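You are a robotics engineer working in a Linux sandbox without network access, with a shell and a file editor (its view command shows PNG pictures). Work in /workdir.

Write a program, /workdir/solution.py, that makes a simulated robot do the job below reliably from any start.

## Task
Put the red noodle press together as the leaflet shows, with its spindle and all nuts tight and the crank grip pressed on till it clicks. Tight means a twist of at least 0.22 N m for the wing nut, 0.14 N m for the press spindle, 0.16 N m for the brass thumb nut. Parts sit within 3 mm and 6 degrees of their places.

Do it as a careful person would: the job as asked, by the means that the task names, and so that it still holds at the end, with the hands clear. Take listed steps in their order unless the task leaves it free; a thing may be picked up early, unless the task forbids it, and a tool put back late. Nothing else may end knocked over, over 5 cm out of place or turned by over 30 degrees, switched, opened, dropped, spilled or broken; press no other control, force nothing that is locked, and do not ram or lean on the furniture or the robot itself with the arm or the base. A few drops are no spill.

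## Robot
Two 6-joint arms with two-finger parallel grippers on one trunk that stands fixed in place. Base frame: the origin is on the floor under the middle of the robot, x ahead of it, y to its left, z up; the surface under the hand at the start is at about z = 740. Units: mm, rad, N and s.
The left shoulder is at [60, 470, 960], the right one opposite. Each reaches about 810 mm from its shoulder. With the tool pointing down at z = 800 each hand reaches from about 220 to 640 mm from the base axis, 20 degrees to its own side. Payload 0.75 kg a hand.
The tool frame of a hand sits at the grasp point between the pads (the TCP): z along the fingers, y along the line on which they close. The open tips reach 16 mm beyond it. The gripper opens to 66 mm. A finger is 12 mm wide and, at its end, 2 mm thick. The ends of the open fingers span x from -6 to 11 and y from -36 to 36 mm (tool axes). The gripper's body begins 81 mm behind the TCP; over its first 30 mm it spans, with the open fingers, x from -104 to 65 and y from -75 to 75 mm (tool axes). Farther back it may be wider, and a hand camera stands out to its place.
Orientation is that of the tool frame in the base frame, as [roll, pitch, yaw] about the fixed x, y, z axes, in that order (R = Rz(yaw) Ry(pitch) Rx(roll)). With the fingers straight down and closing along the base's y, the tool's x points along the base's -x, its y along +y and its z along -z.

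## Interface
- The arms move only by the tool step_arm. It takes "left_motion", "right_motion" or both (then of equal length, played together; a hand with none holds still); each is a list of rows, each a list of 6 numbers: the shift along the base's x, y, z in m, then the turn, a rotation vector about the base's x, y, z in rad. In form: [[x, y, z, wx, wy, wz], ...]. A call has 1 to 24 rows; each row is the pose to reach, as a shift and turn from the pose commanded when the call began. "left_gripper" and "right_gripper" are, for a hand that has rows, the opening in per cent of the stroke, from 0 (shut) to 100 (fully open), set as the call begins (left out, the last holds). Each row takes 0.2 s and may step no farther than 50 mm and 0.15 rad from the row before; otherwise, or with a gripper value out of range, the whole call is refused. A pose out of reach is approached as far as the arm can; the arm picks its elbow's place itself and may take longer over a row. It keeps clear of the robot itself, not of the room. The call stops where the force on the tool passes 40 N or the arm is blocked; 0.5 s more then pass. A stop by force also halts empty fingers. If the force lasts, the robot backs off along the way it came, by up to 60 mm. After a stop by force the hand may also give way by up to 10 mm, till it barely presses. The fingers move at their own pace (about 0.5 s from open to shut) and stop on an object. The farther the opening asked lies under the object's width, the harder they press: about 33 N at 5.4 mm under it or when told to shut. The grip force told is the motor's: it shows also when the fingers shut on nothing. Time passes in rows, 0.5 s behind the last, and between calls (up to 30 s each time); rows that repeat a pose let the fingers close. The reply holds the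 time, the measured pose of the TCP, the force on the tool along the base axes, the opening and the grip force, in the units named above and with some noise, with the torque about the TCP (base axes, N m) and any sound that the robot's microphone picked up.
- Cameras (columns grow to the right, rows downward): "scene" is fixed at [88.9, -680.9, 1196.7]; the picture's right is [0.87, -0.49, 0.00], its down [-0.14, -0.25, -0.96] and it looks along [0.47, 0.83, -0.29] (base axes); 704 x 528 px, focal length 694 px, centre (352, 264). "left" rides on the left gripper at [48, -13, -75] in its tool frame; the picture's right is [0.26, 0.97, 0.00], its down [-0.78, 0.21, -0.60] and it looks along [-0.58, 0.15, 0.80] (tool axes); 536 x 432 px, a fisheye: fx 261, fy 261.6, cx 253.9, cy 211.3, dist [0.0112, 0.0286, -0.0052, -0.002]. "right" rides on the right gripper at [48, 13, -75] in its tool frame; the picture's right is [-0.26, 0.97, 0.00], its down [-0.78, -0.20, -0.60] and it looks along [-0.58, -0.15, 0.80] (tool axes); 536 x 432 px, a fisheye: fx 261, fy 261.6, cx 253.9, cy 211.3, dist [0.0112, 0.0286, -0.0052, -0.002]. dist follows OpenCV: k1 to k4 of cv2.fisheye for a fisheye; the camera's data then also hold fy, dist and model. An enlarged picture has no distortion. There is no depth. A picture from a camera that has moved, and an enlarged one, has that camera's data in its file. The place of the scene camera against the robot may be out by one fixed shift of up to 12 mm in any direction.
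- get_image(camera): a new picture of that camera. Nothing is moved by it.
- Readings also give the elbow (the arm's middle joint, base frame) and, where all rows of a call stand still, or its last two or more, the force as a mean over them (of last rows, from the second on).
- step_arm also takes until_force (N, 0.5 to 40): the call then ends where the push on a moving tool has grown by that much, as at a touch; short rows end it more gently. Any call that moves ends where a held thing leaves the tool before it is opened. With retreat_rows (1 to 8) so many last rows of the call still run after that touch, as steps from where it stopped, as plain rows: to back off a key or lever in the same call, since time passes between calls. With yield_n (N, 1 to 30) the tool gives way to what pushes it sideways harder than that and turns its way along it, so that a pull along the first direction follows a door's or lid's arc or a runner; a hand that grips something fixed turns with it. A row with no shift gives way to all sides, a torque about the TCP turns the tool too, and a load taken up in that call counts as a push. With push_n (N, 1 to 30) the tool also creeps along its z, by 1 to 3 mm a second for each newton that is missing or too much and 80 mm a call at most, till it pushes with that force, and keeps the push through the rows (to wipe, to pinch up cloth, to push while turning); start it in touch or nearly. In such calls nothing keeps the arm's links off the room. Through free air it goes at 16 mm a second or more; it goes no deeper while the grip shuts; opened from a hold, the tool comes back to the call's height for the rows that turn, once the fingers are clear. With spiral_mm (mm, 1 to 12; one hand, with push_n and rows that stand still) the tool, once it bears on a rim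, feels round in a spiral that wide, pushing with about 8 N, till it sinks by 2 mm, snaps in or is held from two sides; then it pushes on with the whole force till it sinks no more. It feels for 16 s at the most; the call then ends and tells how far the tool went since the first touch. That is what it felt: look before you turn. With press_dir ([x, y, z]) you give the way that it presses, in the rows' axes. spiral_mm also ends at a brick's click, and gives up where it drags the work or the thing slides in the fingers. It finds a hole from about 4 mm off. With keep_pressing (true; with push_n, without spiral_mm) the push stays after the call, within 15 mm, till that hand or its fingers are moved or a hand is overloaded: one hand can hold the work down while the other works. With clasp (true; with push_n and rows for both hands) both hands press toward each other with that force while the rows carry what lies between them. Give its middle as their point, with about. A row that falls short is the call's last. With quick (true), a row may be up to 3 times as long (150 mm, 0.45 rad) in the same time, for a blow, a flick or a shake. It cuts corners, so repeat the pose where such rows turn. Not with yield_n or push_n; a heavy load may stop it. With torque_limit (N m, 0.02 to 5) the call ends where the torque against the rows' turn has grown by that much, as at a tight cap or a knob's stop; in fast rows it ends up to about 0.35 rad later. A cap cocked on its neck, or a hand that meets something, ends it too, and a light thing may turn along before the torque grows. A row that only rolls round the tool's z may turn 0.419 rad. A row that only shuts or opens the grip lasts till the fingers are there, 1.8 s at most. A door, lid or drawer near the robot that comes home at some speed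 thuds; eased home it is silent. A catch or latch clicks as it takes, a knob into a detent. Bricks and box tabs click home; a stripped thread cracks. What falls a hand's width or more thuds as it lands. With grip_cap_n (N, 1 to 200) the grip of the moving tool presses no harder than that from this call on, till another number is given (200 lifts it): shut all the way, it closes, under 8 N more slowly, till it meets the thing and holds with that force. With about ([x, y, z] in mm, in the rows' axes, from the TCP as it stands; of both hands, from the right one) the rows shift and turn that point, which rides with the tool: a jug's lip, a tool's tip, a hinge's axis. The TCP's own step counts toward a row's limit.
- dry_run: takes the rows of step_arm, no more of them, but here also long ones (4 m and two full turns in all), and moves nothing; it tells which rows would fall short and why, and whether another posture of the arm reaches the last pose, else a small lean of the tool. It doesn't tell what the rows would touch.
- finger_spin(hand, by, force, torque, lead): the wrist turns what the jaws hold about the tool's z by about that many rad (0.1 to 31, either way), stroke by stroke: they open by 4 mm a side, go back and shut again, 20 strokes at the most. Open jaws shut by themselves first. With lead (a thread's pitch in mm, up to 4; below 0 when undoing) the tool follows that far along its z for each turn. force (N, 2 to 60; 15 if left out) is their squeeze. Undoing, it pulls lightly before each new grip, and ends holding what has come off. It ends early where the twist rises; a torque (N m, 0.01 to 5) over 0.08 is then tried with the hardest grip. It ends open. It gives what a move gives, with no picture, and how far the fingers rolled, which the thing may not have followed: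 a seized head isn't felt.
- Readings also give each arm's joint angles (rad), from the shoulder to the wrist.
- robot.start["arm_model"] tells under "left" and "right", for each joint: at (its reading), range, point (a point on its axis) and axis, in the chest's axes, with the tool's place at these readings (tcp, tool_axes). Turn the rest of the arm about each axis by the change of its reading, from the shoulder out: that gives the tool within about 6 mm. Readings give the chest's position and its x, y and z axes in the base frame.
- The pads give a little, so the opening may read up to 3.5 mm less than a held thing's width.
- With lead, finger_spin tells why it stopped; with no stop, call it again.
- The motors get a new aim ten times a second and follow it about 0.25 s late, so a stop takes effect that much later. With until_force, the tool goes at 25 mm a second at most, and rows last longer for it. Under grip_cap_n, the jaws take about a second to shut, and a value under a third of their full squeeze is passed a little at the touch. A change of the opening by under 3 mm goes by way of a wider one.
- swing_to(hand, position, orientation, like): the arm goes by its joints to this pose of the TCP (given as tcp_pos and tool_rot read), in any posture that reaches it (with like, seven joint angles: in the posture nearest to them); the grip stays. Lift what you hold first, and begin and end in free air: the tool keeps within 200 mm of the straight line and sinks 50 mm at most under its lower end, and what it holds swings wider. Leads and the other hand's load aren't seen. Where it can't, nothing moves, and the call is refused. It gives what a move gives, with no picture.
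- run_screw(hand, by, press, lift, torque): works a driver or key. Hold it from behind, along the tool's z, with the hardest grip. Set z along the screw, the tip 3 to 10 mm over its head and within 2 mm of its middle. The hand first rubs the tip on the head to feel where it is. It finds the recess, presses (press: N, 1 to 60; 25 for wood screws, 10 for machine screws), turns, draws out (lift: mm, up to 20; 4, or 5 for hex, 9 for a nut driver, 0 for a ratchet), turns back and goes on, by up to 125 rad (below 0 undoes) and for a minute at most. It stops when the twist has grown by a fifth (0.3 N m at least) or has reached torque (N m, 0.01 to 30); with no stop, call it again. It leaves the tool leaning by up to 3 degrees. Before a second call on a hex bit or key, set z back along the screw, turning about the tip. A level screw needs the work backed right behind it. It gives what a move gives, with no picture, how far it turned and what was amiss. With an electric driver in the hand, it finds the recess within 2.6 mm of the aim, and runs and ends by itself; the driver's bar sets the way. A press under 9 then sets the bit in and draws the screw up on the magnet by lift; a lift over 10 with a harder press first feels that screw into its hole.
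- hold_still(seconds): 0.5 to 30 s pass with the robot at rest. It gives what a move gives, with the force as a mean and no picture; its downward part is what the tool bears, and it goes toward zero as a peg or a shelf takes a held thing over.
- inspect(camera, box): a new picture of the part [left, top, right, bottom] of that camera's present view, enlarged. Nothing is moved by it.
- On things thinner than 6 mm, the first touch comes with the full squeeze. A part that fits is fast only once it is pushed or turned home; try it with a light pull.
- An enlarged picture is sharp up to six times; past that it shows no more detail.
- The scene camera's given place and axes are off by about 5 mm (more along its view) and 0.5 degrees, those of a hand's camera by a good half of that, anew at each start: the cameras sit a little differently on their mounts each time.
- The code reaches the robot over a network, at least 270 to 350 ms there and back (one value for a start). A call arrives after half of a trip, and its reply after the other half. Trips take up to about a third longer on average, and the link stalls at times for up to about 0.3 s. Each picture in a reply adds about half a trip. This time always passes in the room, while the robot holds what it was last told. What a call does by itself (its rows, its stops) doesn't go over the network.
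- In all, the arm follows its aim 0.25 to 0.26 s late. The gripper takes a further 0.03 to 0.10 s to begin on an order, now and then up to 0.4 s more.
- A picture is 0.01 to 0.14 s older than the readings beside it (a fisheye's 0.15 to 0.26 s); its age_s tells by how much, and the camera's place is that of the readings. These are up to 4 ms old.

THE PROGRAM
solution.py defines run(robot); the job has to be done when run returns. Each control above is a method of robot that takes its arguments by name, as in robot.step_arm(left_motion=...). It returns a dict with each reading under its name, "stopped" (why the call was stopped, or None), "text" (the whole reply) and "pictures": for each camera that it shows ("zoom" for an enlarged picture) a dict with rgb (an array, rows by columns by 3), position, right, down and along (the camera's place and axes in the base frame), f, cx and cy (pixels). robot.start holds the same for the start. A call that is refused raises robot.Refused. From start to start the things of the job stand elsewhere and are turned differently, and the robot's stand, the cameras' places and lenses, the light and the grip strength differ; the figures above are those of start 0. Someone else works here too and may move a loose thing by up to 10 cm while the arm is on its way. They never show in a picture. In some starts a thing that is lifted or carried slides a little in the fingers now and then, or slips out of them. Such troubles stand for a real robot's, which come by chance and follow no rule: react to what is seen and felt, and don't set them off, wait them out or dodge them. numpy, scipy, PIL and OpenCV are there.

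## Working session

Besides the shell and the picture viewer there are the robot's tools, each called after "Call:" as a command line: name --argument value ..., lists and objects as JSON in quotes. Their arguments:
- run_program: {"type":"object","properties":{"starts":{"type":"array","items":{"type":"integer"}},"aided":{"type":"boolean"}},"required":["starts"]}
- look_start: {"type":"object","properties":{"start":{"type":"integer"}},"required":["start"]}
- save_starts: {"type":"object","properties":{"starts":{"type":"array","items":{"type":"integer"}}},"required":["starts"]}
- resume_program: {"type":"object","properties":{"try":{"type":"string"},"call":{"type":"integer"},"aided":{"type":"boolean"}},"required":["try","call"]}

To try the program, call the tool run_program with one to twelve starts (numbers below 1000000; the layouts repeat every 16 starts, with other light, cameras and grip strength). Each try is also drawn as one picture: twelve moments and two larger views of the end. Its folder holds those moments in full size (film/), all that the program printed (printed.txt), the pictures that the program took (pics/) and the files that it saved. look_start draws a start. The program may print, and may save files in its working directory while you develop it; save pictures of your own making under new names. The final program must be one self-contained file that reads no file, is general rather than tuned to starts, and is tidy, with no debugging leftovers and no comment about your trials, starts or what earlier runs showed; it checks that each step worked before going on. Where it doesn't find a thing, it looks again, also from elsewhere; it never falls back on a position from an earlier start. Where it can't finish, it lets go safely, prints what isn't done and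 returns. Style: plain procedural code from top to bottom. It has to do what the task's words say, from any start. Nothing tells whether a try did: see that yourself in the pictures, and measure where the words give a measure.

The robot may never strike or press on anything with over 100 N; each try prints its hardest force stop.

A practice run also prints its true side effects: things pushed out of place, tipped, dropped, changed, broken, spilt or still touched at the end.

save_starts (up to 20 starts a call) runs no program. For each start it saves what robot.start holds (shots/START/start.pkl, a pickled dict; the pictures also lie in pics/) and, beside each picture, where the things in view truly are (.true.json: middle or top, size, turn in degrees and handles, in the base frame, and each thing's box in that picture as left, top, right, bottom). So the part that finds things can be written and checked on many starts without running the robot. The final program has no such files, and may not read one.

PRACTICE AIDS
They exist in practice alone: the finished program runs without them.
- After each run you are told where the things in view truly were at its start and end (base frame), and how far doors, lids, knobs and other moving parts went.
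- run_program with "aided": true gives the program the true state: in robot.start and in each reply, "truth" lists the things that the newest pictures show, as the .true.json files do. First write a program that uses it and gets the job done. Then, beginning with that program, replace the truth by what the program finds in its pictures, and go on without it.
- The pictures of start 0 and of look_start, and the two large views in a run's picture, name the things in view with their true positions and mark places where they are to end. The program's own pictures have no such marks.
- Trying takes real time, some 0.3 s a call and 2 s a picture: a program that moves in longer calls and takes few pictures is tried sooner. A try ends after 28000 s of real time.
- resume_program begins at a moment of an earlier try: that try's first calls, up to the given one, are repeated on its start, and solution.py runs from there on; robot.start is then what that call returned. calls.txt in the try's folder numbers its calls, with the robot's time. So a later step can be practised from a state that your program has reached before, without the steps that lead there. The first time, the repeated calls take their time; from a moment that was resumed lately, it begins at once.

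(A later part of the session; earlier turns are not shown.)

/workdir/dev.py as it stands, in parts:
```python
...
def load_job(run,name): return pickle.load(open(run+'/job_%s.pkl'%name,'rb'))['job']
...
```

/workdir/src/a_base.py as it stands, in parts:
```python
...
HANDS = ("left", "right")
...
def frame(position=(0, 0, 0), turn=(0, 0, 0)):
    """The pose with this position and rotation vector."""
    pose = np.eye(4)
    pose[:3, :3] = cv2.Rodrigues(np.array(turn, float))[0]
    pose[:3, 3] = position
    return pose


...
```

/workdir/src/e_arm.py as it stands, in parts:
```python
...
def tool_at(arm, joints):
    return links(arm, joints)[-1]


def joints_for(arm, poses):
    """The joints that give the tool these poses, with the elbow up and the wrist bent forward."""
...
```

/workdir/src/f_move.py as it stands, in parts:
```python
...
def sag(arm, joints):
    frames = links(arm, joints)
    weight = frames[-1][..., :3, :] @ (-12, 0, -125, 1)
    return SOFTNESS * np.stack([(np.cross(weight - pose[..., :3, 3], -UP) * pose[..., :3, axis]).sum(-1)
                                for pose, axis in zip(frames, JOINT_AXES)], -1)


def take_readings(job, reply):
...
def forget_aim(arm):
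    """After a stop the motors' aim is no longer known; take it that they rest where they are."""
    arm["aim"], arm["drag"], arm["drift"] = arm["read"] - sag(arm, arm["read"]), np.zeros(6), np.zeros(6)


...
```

```bash
cd /workdir; cat src/i_plan.py src/j_handle.py devsrc/harness.py devsrc/m2.py dev.py build.sh
```

```text
# ---------------------------------------------------------------- choosing grips
# A grip is an azimuth in the part's frame and a tilt of the fingers from straight down.

AZIMUTHS = np.arange(36) * 10 * DEG
TILTS = np.arange(0, 51, 10) * DEG
# Where the fingertips' lowest corner goes, the width held, the opening before, and the handiest tilt.
GRIPS = {
    "sieve": ((-68, 0, 3), 13.6, 34, 0.4),
    "die": ((0, 0, 17.5), 41.6, 58, 0.55),
    "ring": ((0, 0, 1.5), 54, 66, 0.5),
    "barrel": ((0, 0, 45), 52, 66, 0.7),
    "piston": ((0, 0, 23), 42, 58, 0.6),
    "cross head": ((0, 0, 3), 30, 46, 0.5),
    "wing nut": ((0, 0, 2), 16, 32, 0.6),
    "spindle": ((0, 0, 87), 28, 46, 0.75),
    "wheel": ((0, 0, 11), 26, 42, 0.65),
    "thumb nut": ((0, 0, 7), 27, 43, 0.7),
    "crank grip": ((0, 0, 13), 16, 32, 0.7),
}
# The grips that a part's shape allows, and the turns of it that its seat allows, in steps of the azimuths.
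GRIP_SIDES = {"sieve": [0], "cross head": [9, 27], "wing nut": [35, 0, 1, 17, 18, 19]}
SEAT_TURNS = {"sieve": [0], "cross head": [0, 18], "wheel": [0, 9, 18, 27]}
SCREWED = ("wing nut", "spindle", "thumb nut")


def grip_pose(kind, azimuth, tilt):
    """The tool's pose in the part's frame, with the pads over its axis."""
    turn = heading(azimuth, tilt)
    beyond = 5 * np.sin(tilt) - 5.6 * np.cos(tilt)
    ahead = np.stack(np.broadcast_arrays(beyond * np.cos(azimuth), beyond * np.sin(azimuth), 0), -1)
    return shifted(turn, GRIPS[kind][0] + ahead - turn[..., :3, :3] @ (TIP + (5.6, 0, 0)))


def drawn_back(poses, share=1.0):
    """The tool, drawn back from a grip so that its camera has the part in full view."""
    return shifted(poses, share * (15 * UP - 45 * poses[..., :3, 2]))


def way_costs(job, arm, ways, opening, bodies):
    """What it costs to go through each list of poses; infinite where the arm can't or would touch something."""
    joints = joints_for(arm, ways)
    able = in_range(joints).all(-1) & (abs(np.diff(joints, axis=-2)).max((-1, -2), initial=0) < 1.5)
    costs = np.full(able.shape, np.inf)
    if able.any():
        room = clearance(job, arm, joints[able], opening, bodies).min(-1)
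        costs[able] = np.where(room > 1, strain(joints[able]).max(-1) + 3 / np.maximum(room, 1), np.inf)
    return costs


def table_costs(job, arm, name, pose, sides=None):
    """The cost of each grip (azimuth, tilt) for taking the part up from this pose, or putting it down there."""
    kind = kind_of(name)
    sides = GRIP_SIDES.get(kind, range(36)) if sides is None else sides
    grips = pose @ grip_pose(kind, AZIMUTHS[sides, None], TILTS)
    ways = np.stack([drawn_back(grips), drawn_back(grips, 0.6), drawn_back(grips, 0.3), grips], -3)
    lifted = shifted(grips, lift_for(job, name) * UP)[..., None, :, :]
    others = bodies_of(job, [name])
    costs = np.full((36, len(TILTS)), np.inf)
    costs[sides] = np.maximum(way_costs(job, arm, ways, GRIPS[kind][2], others + [(SHAPES[kind], pose)]),
                              way_costs(job, arm, lifted, GRIPS[kind][1], others))
    return costs


def lift_for(job, name):
    return 62 if name == "spindle" else 35


def seat_of(job, name):
    """The part's pose on the finished press, before any turn about its own axis."""
    mate, spot, _ = SEATS[name]
    pose = job["things"][mate]
    return upright(*carry(pose, spot), yaw_of(pose))


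def stroke_room(costs):
    """For each azimuth, by how many steps the hand can turn clockwise from there."""
    able = np.isfinite(costs)
    return np.cumprod([np.roll(able, steps, 0) for steps in range(14)], 0).sum(0) - 1


def seat_costs(job, arm, name):
    """The cost of each grip, told in the seat's frame, for bringing the part to its seat and leaving it there."""
    kind, depth = kind_of(name), SEATS[name][2]
    grips = seat_of(job, name) @ grip_pose(kind, AZIMUTHS[:, None], TILTS)
    way_in = (-105, 0, 8) if name == "sieve" else (0, 0, depth + 12)
    ways = np.stack([shifted(grips, way_in), shifted(grips, 0.5 * np.array(way_in)), grips, drawn_back(grips, 0.5),
                     drawn_back(grips)], -3)
    costs = way_costs(job, arm, ways, min(GRIPS[kind][1] + 8, STROKE), bodies_of(job, [name]))
    if kind in SCREWED:
        costs = costs + 0.25 * (10 - np.minimum(stroke_room(costs), 10))
    return costs + 1.5 * (TILTS - GRIPS[kind][3]) ** 2


def best_match(taking, leaving, turns):
    """The cheapest (cost, azimuth, tilt, turn) that both takes a part up and leaves it, so turned."""
    totals = np.stack([taking + np.roll(leaving, -turn, 0) for turn in turns], -1)
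    side, tilt, turn = np.unravel_index(totals.argmin(), totals.shape)
    return totals.min(), AZIMUTHS[side], TILTS[tilt], AZIMUTHS[turns[turn]]


def free_spots(job, name):
    """Places among the parts on the table where this one can be put down for a moment, the roomiest first."""
    spots = carry(job["things"]["stand"], table_grid(-230, -100, -180, 190, 30.0) - TABLE * UP)
    room = np.min([distance_to(bodies_of(job, [name]), spots + z * UP) for z in (5, 60)], 0)
    return spots[np.argsort(-np.minimum(room, 90) + 0.05 * length(spots - spots.mean(0)))[:14]]


def plan_move(job, name):
    """How to bring the part to its seat: (arm, azimuth, tilt, its pose when let go, whether that is the seat)."""
    kind, arms, pose = kind_of(name), list(job["arms"].values()), job["things"][name]
    seat, turns = seat_of(job, name), SEAT_TURNS.get(kind, range(36))
    leaving = [seat_costs(job, arm, name) for arm in arms]

    def direct(start):
        return min((best_match(table_costs(job, arm, name, start), costs, turns) + (index,)
                    for index, (arm, costs) in enumerate(zip(arms, leaving))), key=lambda match: match[0])

    cost, azimuth, tilt, turn, index = direct(pose)
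    best = (cost, arms[index], azimuth, tilt, seat @ turning(2, turn), True)
    if cost > 3.5 and name != "spindle":
        sides = [0, 18] if name == "sieve" else None
        taking = [table_costs(job, arm, name, pose, sides) + TILTS for arm in arms]
        rim = np.concatenate(SHAPES[kind]["edges"])[::5, :3]
        for spot in free_spots(job, name):
            for yaw in np.arange(-90, 91, 45) * DEG if kind in GRIP_SIDES else [0]:
                stop = upright(*spot, yaw + (np.pi / 2 if kind == "cross head" else 0))
                if distance_to(bodies_of(job, [name]), carry(stop, rim)).min() < 10:
                    continue
                onward = direct(stop)[0] + 2.5
                for arm, costs in zip(arms, taking) if onward < best[0] else ():
                    cost, azimuth, tilt, turn = best_match(costs, table_costs(job, arm, name, stop, sides),
                                                           SEAT_TURNS["sieve"] if kind in GRIP_SIDES else range(36))
                    if 0.5 * cost + onward < best[0]:
                        best = (0.5 * cost + onward, arm, azimuth, tilt, stop @ turning(2, turn), False)
    if np.isinf(best[0]):
        raise Setback("no grip can bring the %s to its seat" % kind)
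    return best[1:]


# ---------------------------------------------------------------- taking parts and putting them in place

def rim_of(kind, pose):
    return carry(pose, np.concatenate(SHAPES[kind]["edges"])[::5, :3])


def freedom_of(kind, pose, shift, lean, spin):
    """Rows of freedom for a part: shifts along the base axes, leans and, unless it is round, its spin."""
    rows = np.zeros((6, 6))
    rows[:3, :3], rows[3:, 3:] = np.diag(np.ones(3) * shift), (pose[:3, :3] * (lean, lean, spin * (kind in PERIODS))).T
    return rows[rows.any(1)]


def sight_part(job, arm, name):
    """Find a part on the table from close by; False if it isn't where it was."""
    kind, pose = kind_of(name), job["things"][name]
    view = photograph(job, arm, rim_of(kind, pose), 28)
    screens = view["fingers"] + [body for body in bodies_of(job, [name]) if length((body[1] - pose)[:3, 3]) < 150]
    pivot = carry(pose, GRIPS[kind][0])
    freedom = freedom_of(kind, pose, (3, 3, 1.2), 0.03 if kind == "spindle" else 0.003, 0.1)
    motion, share, _ = locate(view, [(SHAPES[kind], pose)], pivot, freedom, screens, 4)
    if share > 0.42:
        job["things"][name] = motion @ pose
    return share > 0.42


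def set_grip(job, arm, opening):
    go(job, arm, [], opening, wait=1)


def holding(arm, kind):
    return -5 < arm["opening"] - GRIPS[kind][1] < 3


def levelled(pose, point):
    """The pose set upright about the given point of its own."""
    turn = turning(2, yaw_of(pose))
    return shifted(turn, carry(pose, point) - carry(turn, point))


def take(job, arm, name, azimuth, tilt):
    """Pick the part up from the table with this grip."""
    kind = kind_of(name)
    spot, _, opening, _ = GRIPS[kind]
    grip = grip_pose(kind, azimuth, tilt)
    travel(job, arm, drawn_back(levelled(job["things"][name], spot) @ grip), opening)
    if not sight_part(job, arm, name):
        del job["things"][name]
        raise Setback("the %s is no longer where it was" % kind)
    goal = levelled(job["things"][name], spot) @ grip
    settle(job, arm, drawn_back(goal, 0.2), 1.5)
    settle(job, arm, goal, 0.8)
    held = inverse(tool_now(arm)) @ job["things"][name]
    set_grip(job, arm, 0)
    if not holding(arm, kind):
        raise Setback("the fingers closed to %.0f mm on the %s" % (arm["opening"], kind))
    held[1, 3] -= carry(held, spot)[1]
    del job["things"][name]
    arm["load"] = (name, held)
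    glide(job, arm, shifted(goal, lift_for(job, name) * UP), 8.0)


def press_bodies(job):
    return [(SHAPES[kind_of(name)], job["things"][name]) for name in ["stand"] + job["fitted"]]


def sight_load(job, arm, view):
    """Find how the held part sits in the fingers."""
    name, held = arm["load"]
    kind, tool = kind_of(name), tool_now(arm)
    pose, pivot = tool @ held, carry(tool, TIP - 4 * UP)
    for doubt in (1, 4):
        rows = np.diag([0.8 * doubt, 0.5, 0.8 * doubt, 0.012, 0.025 * doubt, 0.012])
        freedom = np.c_[rows[:, :3] @ tool[:3, :3].T, rows[:, 3:] @ tool[:3, :3].T]
        if kind in ("wing nut", "spindle", "wheel", "thumb nut"):
            freedom = np.r_[freedom, [np.r_[0, 0, 0, 0.05 * pose[:3, 2]]]]
        motion, share, _ = locate(view, [(SHAPES[kind], pose)], pivot, freedom, view["fingers"])
        if share > 0.5:
            arm["load"] = (name, inverse(tool) @ motion @ pose)
            return
    raise Setback("the %s isn't seen in the fingers" % kind)


def sight_press(job, arm, view, pivot, screens):
    """The small motion that takes the press from where it is thought to be to where this view shows it."""
    motion, share, _ = locate(view, press_bodies(job), pivot, np.diag([2.0] * 3 + [0.005] * 3), view["fingers"] + screens)
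    if share < 0.4:
        raise Setback("the press isn't clearly seen")
    return motion


def aim_load(job, arm, seat):
    """Look at the held part and the press together; returns the tool's pose that puts the part in its seat."""
    name = arm["load"][0]
    kind, mouth = kind_of(name), seat[:3, 3] + SEATS[name][2] * UP
    points = np.r_[rim_of(kind, tool_now(arm) @ arm["load"][1]), ball_points(mouth, 42)]
    view = photograph(job, arm, points, 5)
    sight_load(job, arm, view)
    motion = sight_press(job, arm, view, mouth, [(SHAPES[kind], tool_now(arm) @ arm["load"][1])])
    return motion @ seat @ inverse(arm["load"][1])


def height_above(arm, goal):
    origin = arm["load"][1][:3, 3]
    return (carry(tool_now(arm), origin) - carry(goal, origin))[2]


def lower(job, arm, goal, start, end):
    """Lower the held part from one height above its seat to another; returns by how much it stays behind."""
    top = shifted(goal, start * UP)
    go(job, arm, straight(arm, top, shifted(goal, end * UP), 3.0), since=joints_for(arm, top))
    return height_above(arm, goal) - end


def feel_round(job, arm, goal, height, radius):
    """Circle with a light push, so that the part drops in where it fits; returns by how much it stays behind."""
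    angles = np.linspace(0, 4 * np.pi, 22)
    circling = radius * np.sin(np.linspace(0, np.pi, 22))[:, None] ** 0.5 * np.c_[np.cos(angles), np.sin(angles), 0 * angles]
    path = joints_for(arm, shifted(goal, np.nan_to_num(circling) + height * UP))
    go(job, arm, path, since=path[0])
    return height_above(arm, goal) - height


def insert(job, arm, goal, depth, end=-1.0):
    """Let the held part down into its seat; False if it comes to rest on the way."""
    settle(job, arm, shifted(goal, (depth + 3) * UP), 0.4, arm["load"][1][:3, 3])
    heights = np.r_[depth + 3, np.linspace(depth - 4, end, int((depth - end + 8) / 12) + 1)]
    for start, stop in zip(heights, heights[1:]):
        allowed = 2.0 + max(-stop, 0)
        behind = lower(job, arm, goal, start, stop)
        for radius in (1.5, 3.0):
            if behind > allowed:
                behind = feel_round(job, arm, goal, stop, radius)
        if behind > allowed:
            return False
    return True


def let_go(job, arm):
    """Open the fingers and draw the hand back."""
    name, held = arm["load"]
    job["things"][name], arm["load"] = tool_now(arm) @ held, None
    set_grip(job, arm, min(GRIPS[kind_of(name)][1] + 9, STROKE))
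    glide(job, arm, drawn_back(tool_now(arm)), 8.0)


def put_down(job, arm, pose):
    """Set the held part down on the table."""
    name = arm["load"][0]
    travel(job, arm, shifted(pose @ inverse(arm["load"][1]), 30 * UP))
    sight_load(job, arm, photograph(job, arm, rim_of(kind_of(name), tool_now(arm) @ arm["load"][1])))
    goal = pose @ inverse(arm["load"][1])
    settle(job, arm, shifted(goal, 5 * UP), 1.0, arm["load"][1][:3, 3])
    lower(job, arm, goal, 5, -1.5)
    let_go(job, arm)
    job["things"][name] = upright(*job["things"][name][:2, 3], TABLE, yaw_of(job["things"][name]))


def sight_seated(job, arm, name):
    """Look at a part that was left on the press; returns its shift from its seat and its lean."""
    kind, pose = kind_of(name), job["things"].pop(name)
    view = photograph(job, arm, np.r_[rim_of(kind, pose), ball_points(pose[:3, 3], 55)], 5)
    motion = sight_press(job, arm, view, pose[:3, 3], [(SHAPES[kind], pose)])
    screens = view["fingers"] + [(body, motion @ place) for body, place in press_bodies(job)]
    change, share, _ = locate(view, [(SHAPES[kind], pose)], pose[:3, 3], freedom_of(kind, pose, (1, 1, 2), 0.02, 0.05), screens)
    job["things"][name] = inverse(motion) @ change @ pose
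    return (job["things"][name] - seat_of(job, name))[:3, 3], lean_of(job["things"][name]), share


def slide_in(job, arm, seat):
    """Slide the held sieve between the rails."""
    ahead = seat[:3, 0]
    travel(job, arm, shifted(seat @ inverse(arm["load"][1]), -105 * ahead + 14 * UP))
    goal = aim_load(job, arm, seat)
    settle(job, arm, shifted(goal, -70 * ahead + 2.5 * UP), 0.7, arm["load"][1][:3, 3])
    glide(job, arm, shifted(goal, -3 * ahead + 1.5 * UP), 6.0)
    glide(job, arm, shifted(goal, 0.5 * ahead - 0.5 * UP), 2.0)


def fit_part(job, arm, seat):
    """Bring the held part over its seat and let it down into it."""
    name = arm["load"][0]
    depth = SEATS[name][2]
    if name == "sieve":
        return slide_in(job, arm, seat)
    travel(job, arm, shifted(seat @ inverse(arm["load"][1]), (depth + 14) * UP))
    for _ in range(3):
        goal = aim_load(job, arm, seat)
        if insert(job, arm, goal, depth):
            return
        glide(job, arm, shifted(goal, (depth + 8) * UP), 5.0)
    raise Setback("the %s doesn't go into its seat" % kind_of(name))




# ================================================================ DEV HARNESS
import pickle, time, traceback, os
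np.set_printoptions(suppress=True, linewidth=220, precision=2)
DEV = {"calls": 0, "views": [], "clock": 0, "shots": 0, "truth": None, "readings": [], "overlay": True}
def log(*a):
    with open("log.txt", "a") as f: print("%4d %6.1f" % (DEV["calls"], DEV["clock"]), *a, file=f)
class Tap:
    def __init__(self, robot): self.robot, self.start, self.Refused = robot, robot.start, robot.Refused
    def __getattr__(self, name):
        def call(**k):
            DEV["calls"] += 1
            r = getattr(self.robot, name)(**k)
            DEV["clock"] = r.get("clock", DEV["clock"])
            if r.get("truth"): DEV["truth"] = r["truth"]
            if name not in ("inspect", "get_image"):
                DEV["readings"].append((DEV["calls"], name, k, {a: b for a, b in r.items() if a not in ("pictures", "truth")}))
                if r.get("stopped"): log("STOPPED", r["stopped"])
                for key in r:
                    if "sound" in key or "hear" in key: log("SOUND", key, r[key])
            return r
        return call
def overlay(view, bodies, others=(), label="", before=None):
    im = np.ascontiguousarray((255 * (view["rgb"][:, :, ::-1] / 255.) ** 0.8).astype(np.uint8))
    s = 1.5
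    im = cv2.resize(im, None, fx=s, fy=s, interpolation=cv2.INTER_CUBIC)
    for bs, col, n in ((before, (0, 0, 255), 150), (bodies, (0, 255, 0), 350)):
        if bs:
            P, T = visible_edges(view, bs, others, count=n)
            for u in (project(view, P) + 0.5) * s - 0.5: cv2.circle(im, tuple(int(round(a * 4)) for a in u), 3, col, -1, cv2.LINE_AA, 2)
    cv2.putText(im, "%d %s" % (view.get("call", 0), label), (5, 22), 0, 0.7, (255, 255, 0), 2)
    os.makedirs("fits", exist_ok=True)
    DEV["shots"] += 1
    cv2.imwrite("fits/%04d_%03d.jpg" % (view.get("call", 0), DEV["shots"] % 1000), im, [1, 85])
_prepare = prepare
def prepare(picture):
    view = _prepare(picture); view["call"] = DEV["calls"]; DEV["views"].append(view)
    for old in DEV["views"][:-1]:
        pass
    return view
def slim(view): return {k: v for k, v in view.items() if k not in ("rgb", "tone") and not isinstance(k, tuple)}
_locate = locate
def locate(view, bodies, pivot, freedom, others=(), *a, **k):
    result = _locate(view, bodies, pivot, freedom, others, *a, **k)
    if DEV["overlay"]:
        m = result[0]
        overlay(view, [(b, m @ p) for b, p in bodies], others, "%.2f %s %s" % (result[1], (carry(m, pivot) - pivot).round(1), (rotation_vector(m) * 1000).round()), bodies)
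    return result
def dump(job, name):
    DEV["views"][:] = [slim(v) for v in DEV["views"]]
    state = {k: v for k, v in job.items() if k not in ("robot", "views")}
    pickle.dump({"job": state, "calls": DEV["calls"]}, open("job_%s.pkl" % name, "wb"))
    pickle.dump({"views": DEV["views"], "readings": DEV["readings"]}, open("trace.pkl", "wb"))
    log("== saved", name, "at call", DEV["calls"])
def restore(robot, path):
    saved = pickle.load(open(path, "rb"))
    job = saved["job"]; job["robot"] = robot; DEV["calls"] = saved["calls"]
    return job
def guarded(main):
    def run(robot):
        DEV["truth"] = robot.start.get("truth")
        try: main(Tap(robot))
        except Exception:
            log(traceback.format_exc()); print(traceback.format_exc()[-600:])
        pickle.dump({"views": [slim(v) for v in DEV["views"]], "readings": DEV["readings"]}, open("trace.pkl", "wb"))
    return run

def spy(name, show):
    inner = globals()[name]
    def outer(*a, **k):
        result = inner(*a, **k)
        try: log(" ", name, show(result, *a, **k))
        except Exception as e: log("spy error", name, repr(e))
        return result
    globals()[name] = outer
def r1(x): return np.round(np.asarray(x, float), 1).tolist()
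def pose6(p): return "%s %s" % (r1(p[:3, 3]), r1(rotation_vector(p) / DEG))
spy("settle", lambda r, job, arm, pose, within, *a: "miss %.2f/%.1f F%s" % (r, within, r1(arm["force"])))
spy("lower", lambda r, job, arm, goal, a, b: "%.1f>%.1f behind %.1f side %s F%s" % (a, b, r, r1((tool_now(arm) @ arm["load"][1] - goal @ arm["load"][1])[:2, 3]), r1(arm["force"])))
spy("feel_round", lambda r, job, arm, goal, a, b: "r%.1f behind %.1f side %s F%s" % (b, r, r1((tool_now(arm) @ arm["load"][1] - goal @ arm["load"][1])[:2, 3]), r1(arm["force"])))
spy("set_grip", lambda r, job, arm, o: "%s -> %s" % (o, arm["opening"]))
spy("sight_seated", lambda r, job, arm, name: "%s %s lean %.1f share %.2f" % (name, r1(r[0]), r[1] / DEG, r[2]))
spy("plan_move", lambda r, job, name: "%s %s az %.0f tilt %.0f to %s %s" % (name, r[0]["hand"], (yaw_of(job["things"][name]) + r[1]) / DEG, r[2] / DEG, pose6(r[3]), r[4]))
_locate2 = locate
def locate(view, bodies, pivot, *a, **k):
    import sys
    r = _locate2(view, bodies, pivot, *a, **k)
    log("    fit in", sys._getframe(1).f_code.co_name, "%.2f" % r[1], r1(carry(r[0], pivot) - pivot), r1(rotation_vector(r[0]) / DEG), "sd", r1(np.sqrt(np.diag(r[2]))[:3]))
    return r
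def show_truth(word):
    for t in DEV["truth"] or []:
        if word in t["name"]: log("    TRUTH", t["name"], t["centre"], t["yaw"], t["tilt"], t["foot_top_z"])

def main(robot):
    job = start_job(robot)
    if robot.start["pictures"]["scene"]["position"][1] < -600 and abs(robot.start["pictures"]["scene"]["position"][0] - 88.9) < 1:
        find_stand(job); arm = job["arms"]["right"]; side = -1
        for distance, elevation, swing, roll in ((420, 0.8, 0, 0), (330, 0.55, 0.6, 0.3), (330, 0.7, -0.6, -0.3)):
            sight_stand(job, arm, view_from(job, arm, carry(job["things"]["stand"], (0, 0, 90)), distance, elevation, side * swing, side * roll, 0.45))
        sight_fingers(job, arm)
        scene = prepare(robot.start["pictures"]["scene"])
        def zoom(points):
            px = project(scene, points); m = (px.max(0) + px.min(0)) / 2; h = max(np.ptp(px, axis=0) / (4, 3)) / 2 * np.array((4, 3)) + 30
            v = prepare(robot.inspect(camera="scene", box=[int(a) for a in np.clip(np.r_[m - h, m + h], 0, (704, 528, 704, 528))])["pictures"]["zoom"]); v["q"] = joints_now(arm); v["opening"] = arm["opening"]
        for az, tilt, roll, pos in ((-0.5, 1.4, 0, (640, -180, 930)), (-0.5, 1.4, 1.57, (640, -180, 950)), (0.3, 0.9, 0, (620, -110, 900)), (1.3, 1.4, 0, (400, 100, 1020)), (1.0, 0.0, 0, (400, -30, 900)), (1.0, 0.0, 1.57, (400, -30, 900)), (0.9, 0.0, -1.57, (400, -30, 900))):
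            pose = shifted(heading(az, tilt) @ turning(2, roll), pos)
            if not in_range(joints_for(arm, pose)): log("out", pos); continue
            job["things"]["x"] = upright(451, -118, TABLE); SHAPES["x"] = box(-35, 35, -35, 35, 0, 150)
            try: travel(job, arm, pose)
            except Setback as e: log(e); continue
            f = links(arm, joints_now(arm))
            zoom(np.r_[carry(f[-1], hand_balls(arm, 66)[:, :3]), [0.7 * f[3][:3, 3] + 0.3 * f[2][:3, 3]]])
        park(job, arm)
        zoom(rim_of("stand", job["things"]["stand"]))
        dump(job, "arm"); return
    survey(job)
    log({k: r1(np.r_[p[:2, 3], yaw_of(p) / DEG]) for k, p in job["things"].items()})
    dump(job, "survey")
    for name in PARTS[:6]:
        while True:
            arm, azimuth, tilt, pose, final = plan_move(job, name)
            take(job, arm, name, azimuth, tilt)
            if final: break
            put_down(job, arm, pose)
        fit_part(job, arm, pose)
        let_go(job, arm)
        sight_seated(job, arm, name); show_truth(kind_of(name))
        job["fitted"].append(name)
        dump(job, name.replace(" ", ""))
run = guarded(main)
import pickle,glob,json,sys,time
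for f in sorted(glob.glob('/workdir/src/[a-y]_*.py')): exec(compile(open(f).read(),f,'exec'))
np.set_printoptions(suppress=True,linewidth=200,precision=2)
def draw(view,bodies,others=(),im=None,col=(0,255,0),scale=2,gamma=0.8):
    if im is None: im=cv2.resize((255*(view['rgb'][:,:,::-1]/255.)**gamma).astype(np.uint8),None,fx=scale,fy=scale,interpolation=cv2.INTER_CUBIC)
    if bodies:
        P,T=visible_edges(view,bodies,others,count=700)
        for u in (project(view,P)+0.5)*scale-0.5: cv2.circle(im,tuple(int(round(a*4)) for a in u),3,col,-1,cv2.LINE_AA,2)
    return im
def sheet(ims,cols,path='/tmp/a.png',width=1600):
    h=max(i.shape[0] for i in ims); w=max(i.shape[1] for i in ims); W=np.zeros((h*((len(ims)+cols-1)//cols),w*cols,3),np.uint8)
    for k,i in enumerate(ims): W[k//cols*h:k//cols*h+i.shape[0],k%cols*w:k%cols*w+i.shape[1]]=i
    if W.shape[1]>width: W=cv2.resize(W,None,fx=width/W.shape[1],fy=width/W.shape[1],interpolation=cv2.INTER_AREA)
    cv2.imwrite(path,W)
def loadpic(p):
    c=json.load(open(p[:-4]+'.json')); c={k:(np.array(v) if isinstance(v,list) else v) for k,v in c.items()}; c['rgb']=cv2.imread(p)[:,:,::-1].copy(); return prepare(c)
def load_views(run):
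    t=pickle.load(open(run+'/trace.pkl','rb')); files=[f for f in sorted(glob.glob(run+'/pics/*.png'),key=lambda f:int(f.split('/')[-1].split('_')[0])) if '/000_' not in f]
    vs=[v for v in t['views'] if v['call']>0]
    assert len(vs)==len(files),(len(vs),len(files))
    out=[]
    for v,f in zip(vs,files):
        v=dict(v); v['rgb']=cv2.imread(f)[:,:,::-1].copy(); v['tone']=cv2.GaussianBlur(v['rgb'].astype(np.float32)+25,(0,0),0.9); v['file']=f; out.append(v)
    return out
def load_job(run,name): return pickle.load(open(run+'/job_%s.pkl'%name,'rb'))['job']
def truth_of(start):
    T={}
    for f in glob.glob('/workdir/shots/%d/pics/*.true.json'%(start%16)):
        for t in json.load(open(f))['things']: T[(t['name'],tuple(t['centre']))]=t
    out={}
    for t in T.values():
        k=[k for k in ('sieve','noodle die','ring','barrel','piston','cross head','wing nut','spindle','wheel','thumb nut','crank grip','tub') if k in t['name']]
        if not k: continue
        k=k[0].replace('noodle ',''); out.setdefault(k,[]).append(t)
    return out
def true_job(start):
    job=load_job('/workdir/runs/008_start17','cal'); tr=truth_of(start); T=job['things']={}
    for arm in job['arms'].values(): arm['offsets']=np.zeros(6)
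    sp=tr['spindle'][0]['centre']; T['stand']=upright(sp[0]+60.5,sp[1]+195.2,TABLE); T['block']=upright(sp[0],sp[1],TABLE)
    for k,l in tr.items():
        for i,t in enumerate(l):
            if k=='tub': continue
            yaw=(t['yaw']+(90 if k in('sieve','cross head') else 0))*DEG
            T[k+(' %d'%(i+1) if k=='wing nut' else '')]=upright(*t['centre'][:2],TABLE+4*(k=='spindle'),yaw)@frame((26.5*(k=='sieve'),0,0))
    for i,(x,y) in enumerate([(x,y) for x in(-180,-85,10) for y in (-304,-392)]): T['tub %d'%i]=T['stand']@frame((x,y,0))
    job['headroom']=40
    return job
#!/bin/bash
# ./build.sh            -> final solution.py
# ./build.sh devmain.py -> solution.py with the logging harness and that main
cd /workdir
if [ -z "$1" ]; then cat src/[a-y]_*.py > solution.py; else cat src/[a-y]_*.py devsrc/harness.py "$1" > solution.py; fi
python3 -c "import ast;ast.parse(open('solution.py').read())" && wc -l solution.py
```

View /workdir/start0/pics/000_scene.png

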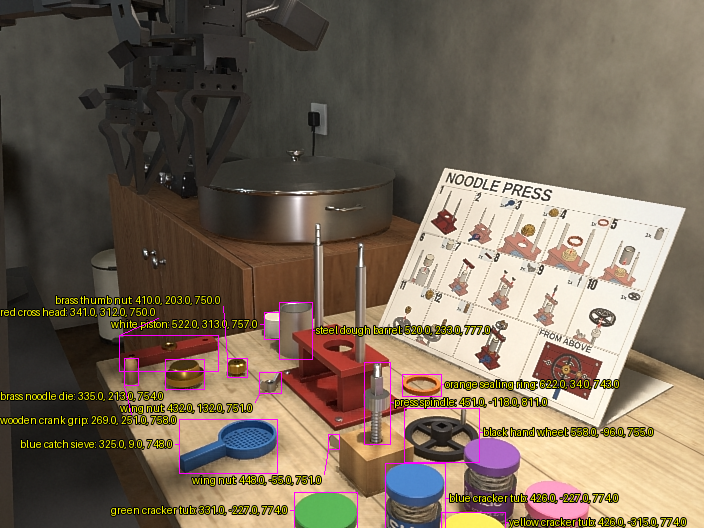

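```bash
cd /workdir; ls runs/009_start0 runs/009_start0/pics runs/009_start12; cat runs/009_start12/log.txt | tail -50 | cut -c1-170; python3 -c "
import json
t=json.load(open('shots/0/pics/000_scene.true.json'))
for x in t['things']: print({k:v for k,v in x.items() if k!='box'})
print([k for k in t])" | cut -c1-260
```

```text
runs/009_start0:
calls.txt
film
film.png
fits
job_arm.pkl
log.txt
pics
printed.txt
solution.py
trace.pkl

runs/009_start0/pics:
000_left.json
000_left.png
000_right.json
000_right.png
000_scene.json
000_scene.png
004_zoom.json
004_zoom.png
007_zoom.json
007_zoom.png
009_zoom.json
009_zoom.png
010_zoom.json
010_zoom.png
014_zoom.json
014_zoom.png
016_zoom.json
016_zoom.png
019_zoom.json
019_zoom.png
022_zoom.json
022_zoom.png
024_zoom.json
024_zoom.png
028_zoom.json
028_zoom.png
031_zoom.json
031_zoom.png

runs/009_start12:
calls.txt
film
film.png
fits
job_sieve.pkl
job_survey.pkl
log.txt
pics
printed.txt
solution.py
trace.pkl
   0    0.0     fit in find_stand 0.74 [-2.9, -3.9, 4.2] [0.0, -0.1, 0.1] sd [2.3, 1.9, 1.4]
   0    0.0     fit in find_stand 0.73 [-6.9, -3.3, 3.8] [0.1, -0.3, 5.9] sd [2.3, 2.0, 1.4]
   0    0.0     fit in find_stand 0.72 [-5.0, -6.6, 2.7] [0.1, -0.2, -5.5] sd [2.4, 2.0, 1.5]
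   0    0.0     fit in find_stand 0.49 [-2.3, -1.8, -2.5] [-0.2, -0.3, 3.3] sd [2.9, 2.6, 1.9]
   3    8.0     fit in sight_stand 0.68 [-8.6, 8.5, 1.5] [-2.2, 1.4, -1.4] sd [1.4, 1.0, 1.0]
   5   11.1     fit in sight_stand 0.70 [0.5, 4.1, -1.5] [1.9, 1.7, 0.9] sd [0.8, 0.9, 0.8]
   7   16.2     fit in sight_stand 0.66 [0.1, -0.3, -0.2] [-0.1, -0.1, 0.0] sd [0.6, 0.6, 0.5]
  14   24.3     fit in sight_fingers 0.90 [-6.2, 1.3, -0.6] [-0.1, 0.1, 0.1] sd [0.1, 0.1, 0.3]
  17   32.2     fit in sight_stand 0.71 [2.5, 1.7, -2.9] [-0.6, 0.2, -1.0] sd [1.0, 1.0, 0.9]
  19   35.2     fit in sight_stand 0.71 [2.5, -1.0, 1.8] [-0.1, -0.2, -0.3] sd [0.7, 0.5, 0.7]
  21   38.8     fit in sight_stand 0.74 [-0.8, -0.6, 0.1] [0.1, 0.1, -0.1] sd [0.5, 0.8, 0.7]
  28   46.3     fit in sight_fingers 0.88 [-6.7, 0.2, 5.2] [0.1, 0.0, -0.3] sd [0.1, 0.1, 0.3]
  28   46.3 {'stand': [462.4, 229.7, -0.0], 'sieve': [244.7, 281.1, 97.1], 'wheel': [526.5, 55.4, -96.2], 'cross head': [316.9, 444.9, 89.9], 'ring': [558.4, 169.2, 0.0],
  28   46.3 == saved survey at call 28
  28   46.3   plan_move sieve left az 97 tilt 0 to [462.4, 229.7, 748.0] [0.0, 0.0, -0.0] True
  31   85.9     fit in sight_part 0.67 [-0.0, -1.5, -0.7] [-0.0, 0.0, 0.1] sd [0.1, 0.2, 0.4]
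  34   90.6   settle miss 0.78/1.5 F[4.1, -3.8, -4.0]
  38   94.9   settle miss 0.64/0.8 F[1.2, -1.0, 0.5]
  39   96.2   set_grip 0 -> 13.3
  43  105.2     fit in sight_load 0.61 [0.8, 0.4, 0.3] [0.1, -0.1, -0.5] sd [0.2, 0.1, 0.4]
  43  105.2     fit in sight_press 0.63 [0.3, -0.8, -0.3] [-0.0, -0.1, -0.0] sd [1.6, 0.4, 0.6]
  48  112.1   settle miss 3.55/0.7 F[3.2, -1.4, 5.1]
  51  118.3   set_grip 22.6 -> 23.1
  53  120.8     fit in sight_press 0.64 [-1.1, -0.2, -0.2] [0.0, 0.2, -0.1] sd [0.2, 0.3, 0.5]
  53  120.8     fit in sight_seated 0.56 [-0.7, 1.2, 1.6] [-0.6, 0.1, 0.5] sd [0.3, 0.2, 0.5]
  53  120.8   sight_seated sieve [0.8, -0.0, -1.0] lean 0.3 share 0.56
  53  120.8     TRUTH blue catch sieve [434.0, 227.0, 756.0] -89.0 0 [748.0, 765.0]
  53  120.8 == saved sieve at call 53
  53  120.8   plan_move die left az 330 tilt 0 to [462.4, 229.7, 806.0] [0.0, 0.0, -20.0] True
  55  125.3     fit in sight_part 0.69 [0.0, -0.1, -0.5] [-0.1, 0.0, 0.0] sd [0.0, 0.0, 0.1]
  58  130.3   settle miss 0.46/1.5 F[5.3, -3.5, -3.5]
  59  131.6   settle miss 0.56/0.8 F[0.9, -0.5, 2.2]
  60  133.5   set_grip 0 -> 41.1
  61  135.3 Traceback (most recent call last):
  File "solution.py", line 1437, in run
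    try: main(Tap(robot))
         ~~~~^^^^^^^^^^^^
  File "solution.py", line 1500, in main
    fit_part(job, arm, pose)
    ~~~~~~~~^^^^^^^^^^^^^^^^
  File "solution.py", line 1366, in fit_part
    travel(job, arm, shifted(seat @ inverse(arm["load"][1]), (depth + 14) * UP))
    ~~~~~~^^^^^^^^^^^^^^^^^^^^^^^^^^^^^^^^^^^^^^^^^^^^^^^^^^^^^^^^^^^^^^^^^^^^^^
  File "solution.py", line 697, in travel
    stops = route(job, arm, joints_for(arm, pose), max(arm["opening"], opening or 0))
  File "solution.py", line 677, in route
    raise Setback("there is no clear way for the hand")
<run_path>.Setback: there is no clear way for the hand

{'name': 'blue catch sieve', 'centre': [325.0, 9.0, 748.0], 'size': [70.0, 123.0, 17.0], 'yaw': -79.0, 'tilt': 0, 'foot_top_z': [740.0, 757.0]}
{'name': 'brass noodle die', 'centre': [335.0, 213.0, 754.0], 'size': [54.0, 54.0, 28.0], 'yaw': -142.0, 'tilt': 0, 'foot_top_z': [740.0, 768.0]}
{'name': 'orange sealing ring', 'centre': [622.0, 34.0, 743.0], 'size': [54.0, 54.0, 7.0], 'yaw': -49.0, 'tilt': 0, 'foot_top_z': [740.0, 747.0]}
{'name': 'steel dough barrel', 'centre': [520.0, 233.0, 777.0], 'size': [52.0, 52.0, 75.0], 'yaw': -99.0, 'tilt': 0, 'foot_top_z': [740.0, 815.0]}
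{'name': 'white piston', 'centre': [522.0, 313.0, 757.0], 'size': [42.0, 42.0, 34.0], 'yaw': 45.0, 'tilt': 0, 'foot_top_z': [740.0, 774.0]}
{'name': 'red cross head', 'centre': [341.0, 312.0, 750.0], 'size': [146.0, 30.0, 20.0], 'yaw': 2.0, 'tilt': 0, 'foot_top_z': [740.0, 760.0]}
{'name': 'black hand wheel', 'centre': [558.0, -96.0, 755.0], 'size': [90.0, 90.0, 30.0], 'yaw': 12.0, 'tilt': 0, 'foot_top_z': [740.0, 770.0]}
{'name': 'wing nut', 'centre': [432.0, 132.0, 751.0], 'size': [40.0, 16.0, 22.0], 'yaw': 20.0, 'tilt': 0, 'foot_top_z': [740.0, 762.0]}
{'name': 'wing nut', 'centre': [448.0, -55.0, 751.0], 'size': [40.0, 16.0, 22.0], 'yaw': -21.0, 'tilt': 0, 'foot_top_z': [740.0, 762.0]}
{'name': 'press spindle', 'centre': [451.0, -118.0, 811.0], 'size': [28.0, 28.0, 134.0], 'yaw': -90.0, 'tilt': 0, 'foot_top_z': [744.0, 878.0]}
{'name': 'brass thumb nut', 'centre': [410.0, 203.0, 750.0], 'size': [28.0, 28.0, 20.0], 'yaw': 5.0, 'tilt': 0, 'foot_top_z': [740.0, 760.0]}
{'name': 'wooden crank grip', 'centre': [269.0, 251.0, 758.0], 'size': [18.0, 18.0, 36.0], 'yaw': 124.0, 'tilt': 0, 'foot_top_z': [740.0, 776.0]}
{'name': 'green cracker tub', 'centre': [331.0, -227.0, 774.0], 'size': [56.0, 56.0, 68.0], 'yaw': -101.0, 'tilt': 0, 'foot_top_z': [740.0, 808.0]}
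{'name': 'blue cracker tub', 'centre': [426.0, -227.0, 774.0], 'size': [56.0, 56.0, 68.0], 'yaw': -83.0, 'tilt': 0, 'foot_top_z': [740.0, 808.0]}
{'name': 'red cracker tub', 'centre': [331.0, -315.0, 774.0], 'size': [56.0, 56.0, 68.0], 'yaw': -110.0, 'tilt': 0, 'foot_top_z': [740.0, 808.0]}
{'name': 'yellow cracker tub', 'centre': [426.0, -315.0, 774.0], 'size': [56.0, 56.0, 68.0], 'yaw': -92.0, 'tilt': 0, 'foot_top_z': [740.0, 808.0]}
['time_s', 'things']
```

```bash
cd /workdir; cat > /tmp/an1.py <<'E'
exec(open('/workdir/dev.py').read())
run=sys.argv[1]; lo,hi=int(sys.argv[2]),int(sys.argv[3])
job=load_job(run,'survey'); t=pickle.load(open(run+'/trace.pkl','rb'))
import pickle
st=pickle.load(open('/workdir/shots/%d/start.pkl'%(int(run.split('start')[1])%16),'rb'))
take_readings(job,st)
cmd={h:None for h in HANDS}
for h,arm in job['arms'].items(): forget_aim(arm); cmd[h]=tool_at(arm,arm['aim'])
for n,name,k,r in t['readings']:
    prev={h:job['arms'][h]['read'].copy() for h in HANDS}
    take_readings(job,r)
    for h,arm in job['arms'].items():
        if h+'_motion' in k:
            row=np.array(k[h+'_motion'][-1]); old=joints_for(arm,cmd[h])
            c=frame(cmd[h][:3,3]+1000*row[:3],row[3:]); c[:3,:3]=c[:3,:3]@cmd[h][:3,:3]; cmd[h]=c
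            a=joints_for(arm,c)
            if lo<=n<=hi: print(n,'%.1f'%r['clock'],h[0],len(k[h+'_motion']),'dAim',np.round(1000*(a-old)).astype(int),'dq',np.round(1000*(arm['read']-prev[h]),1),'err-sag',np.round(1000*(arm['read']-a-sag(arm,arm['read'])),1))
E
OMP_NUM_THREADS=1 python3 /tmp/an1.py runs/009_start12 29 61
```

```text
29 82.0 r 20 dAim [-1158 -1208  1153   -15    49    23] dq [-1152.2 -1199.2  1118.6   -19.6    50.2    27.1] err-sag [ 2.8  4.4 -8.2 -5.  -5.2 -0.8]
30 85.9 l 15 dAim [ -924   872   145     8  -693 -2612] dq [ -933.6   871.8   132.5    11.2  -696.7 -2619.2] err-sag [-3.4 -5.9 -8.1 -1.  -0.3 -1.7]
32 88.6 l 6 dAim [   7  143   17   -8 -159   11] dq [   4.2  146.9   21.7   -6.6 -162.1    9.9] err-sag [-5.8 -2.3 -2.   0.5 -3.2 -2.4]
33 89.6 l 1 dAim [  1 -26 -29  10  15 -19] dq [  5.1  -6.  -16.2  -1.8  12.8  -0.9] err-sag [ -1.4  17.4  10.2 -11.3  -5.4  16.1]
34 90.6 l 1 dAim [-12  -1  27   3 -13  -3] dq [ -2.2  -3.1  12.1   3.2 -13.1  -8.5] err-sag [  8.5  15.6  -4.7 -11.2  -5.8  10.5]
35 91.8 l 2 dAim [  0  58 -22   0 -38  16] dq [ -1.   35.4  -7.1   3.5 -33.7   6. ] err-sag [ 7.4 -7.3 10.5 -7.6 -1.7  0.6]
36 92.9 l 1 dAim [  0   2  24  -6  13 -17] dq [-1.4  1.  -0.1  2.   0.8 -3.2] err-sag [  6.5  -8.  -14.    0.7 -13.6  14.6]
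37 93.9 l 1 dAim [ 3  1  2 -5  2  6] dq [ 0.5  2.4  1.5 -2.3  0.1  0.5] err-sag [  4.5  -6.7 -14.    3.2 -15.6   9.5]
38 94.9 l 1 dAim [ 0 -5  1 -1  2  2] dq [-2.1  0.7 -0.9  4.2  3.6 -4.8] err-sag [  2.1  -0.9 -15.5   8.2 -14.1   2.8]
39 96.2 l 1 dAim [0 0 0 0 0 0] dq [ 1.3 -0.8  3.1 -8.9 -1.7 14.1] err-sag [  3.4  -1.6 -12.4  -0.7 -15.8  16.9]
40 98.0 l 5 dAim [   3 -122  -31    8  112   -7] dq [  -0.5 -106.7  -17.1    4.1  112.4   -6.3] err-sag [ -0.3  13.7  -0.1  -4.6 -15.9  17.9]
41 104.0 l 24 dAim [ 126  -24  -68  -10   92 1841] dq [ 127.7  -19.8  -96.4  -31.3  134.2 1849. ] err-sag [  1.4  16.6 -29.7 -25.7  24.8  25.8]
42 105.2 l 2 dAim [   0  109   43    0 -128    0] dq [   4.5  100.2   33.   -14.4 -128.6   26.4] err-sag [  5.9   7.9 -38.8 -39.7  24.4  51.8]
44 107.7 l 5 dAim [  68   86 -122    5   10   61] dq [  53.9   77.7 -104.9    3.    13.5   57.1] err-sag [ -8.2  -0.9 -22.  -41.9  27.4  47.6]
45 108.9 l 2 dAim [  3 -26  35  12 -12 -28] dq [  3.7  -5.2  12.8  17.4  -8.6 -30.2] err-sag [ -7.2  19.9 -44.1 -36.4  30.7  45.4]
46 110.0 l 1 dAim [  0  -2  12  12 -11 -12] dq [  8.7  -2.6   9.6  10.2 -10.4  -3.8] err-sag [  1.1  19.1 -46.1 -37.9  31.3  53.6]
47 111.1 l 1 dAim [-12   0   6   6  -5 -11] dq [ -2.2  -1.6   5.6   7.   -9.9 -14.3] err-sag [ 10.8  17.7 -46.3 -36.5  26.1  50. ]
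48 112.1 l 1 dAim [-3 12  3  1 10 -2] dq [-0.   0.3  8.1  7.2  4.8 -2.7] err-sag [ 14.2   6.6 -40.7 -30.7  21.4  49.4]
49 115.3 l 12 dAim [ 116  123 -249  -11  109  125] dq [ 100.9  132.3 -243.7  -10.1  122.9  104.8] err-sag [ -0.8  14.  -35.9 -29.8  35.3  29.3]
50 116.8 l 3 dAim [  5 -10  10   8  -8   5] dq [ 5.   1.5 -2.5  8.7 -9.1  3.1] err-sag [ -0.8  25.4 -48.8 -29.1  34.6  27.4]
51 118.3 l 1 dAim [0 0 0 0 0 0] dq [ 2.  -0.7  2.6 -4.1 -1.1  7. ] err-sag [  1.2  24.8 -46.2 -33.2  33.6  34.4]
52 120.8 l 8 dAim [  -1 -126  -51    0  170   -4] dq [   1.8 -113.1  -35.     3.5  164.1   -3.9] err-sag [  3.7  37.7 -31.7 -30.1  27.7  34.6]
54 125.3 l 7 dAim [  79 -148  259  -10  -77  626] dq [  70.8 -171.4  229.     6.7  -52.6  606.7] err-sag [ -4.9  16.4 -61.5 -14.2  52.2  15.4]
56 128.3 l 7 dAim [   0  122   28   -8 -148  -16] dq [   2.1  117.4   28.6   -7.8 -144.8  -11.6] err-sag [ -2.5  12.2 -59.8 -13.9  55.9  20.1]
57 129.3 l 1 dAim [  1 -32  12  10 -12  21] dq [  1.4  -8.7  13.7  10.8 -16.1  14.9] err-sag [ -1.9  36.  -58.1 -13.   51.7  13.9]
58 130.3 l 1 dAim [  0  -6  12 -12 -12 -20] dq [  0.7  -7.1  14.7 -12.2 -15.   -7.3] err-sag [ -0.7  35.2 -55.  -12.8  48.6  26.4]
59 131.6 l 2 dAim [ -3  54   3   8 -35   6] dq [  0.3  30.7   5.4   4.9 -38.8   5.2] err-sag [  3.   12.3 -52.2 -15.8  45.   25.3]
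60 133.5 l 1 dAim [0 0 0 0 0 0] dq [-0.3 -0.7  0.2  3.3  0.5 -2.9] err-sag [  2.7  11.6 -52.  -12.5  45.5  22.3]
61 135.3 l 5 dAim [  -4 -113  -36   -8  115   -6] dq [ -2.2 -84.  -19.   -4.3 109.6  -8.6] err-sag [  4.2  40.9 -35.8  -8.9  40.6  20.1]
```

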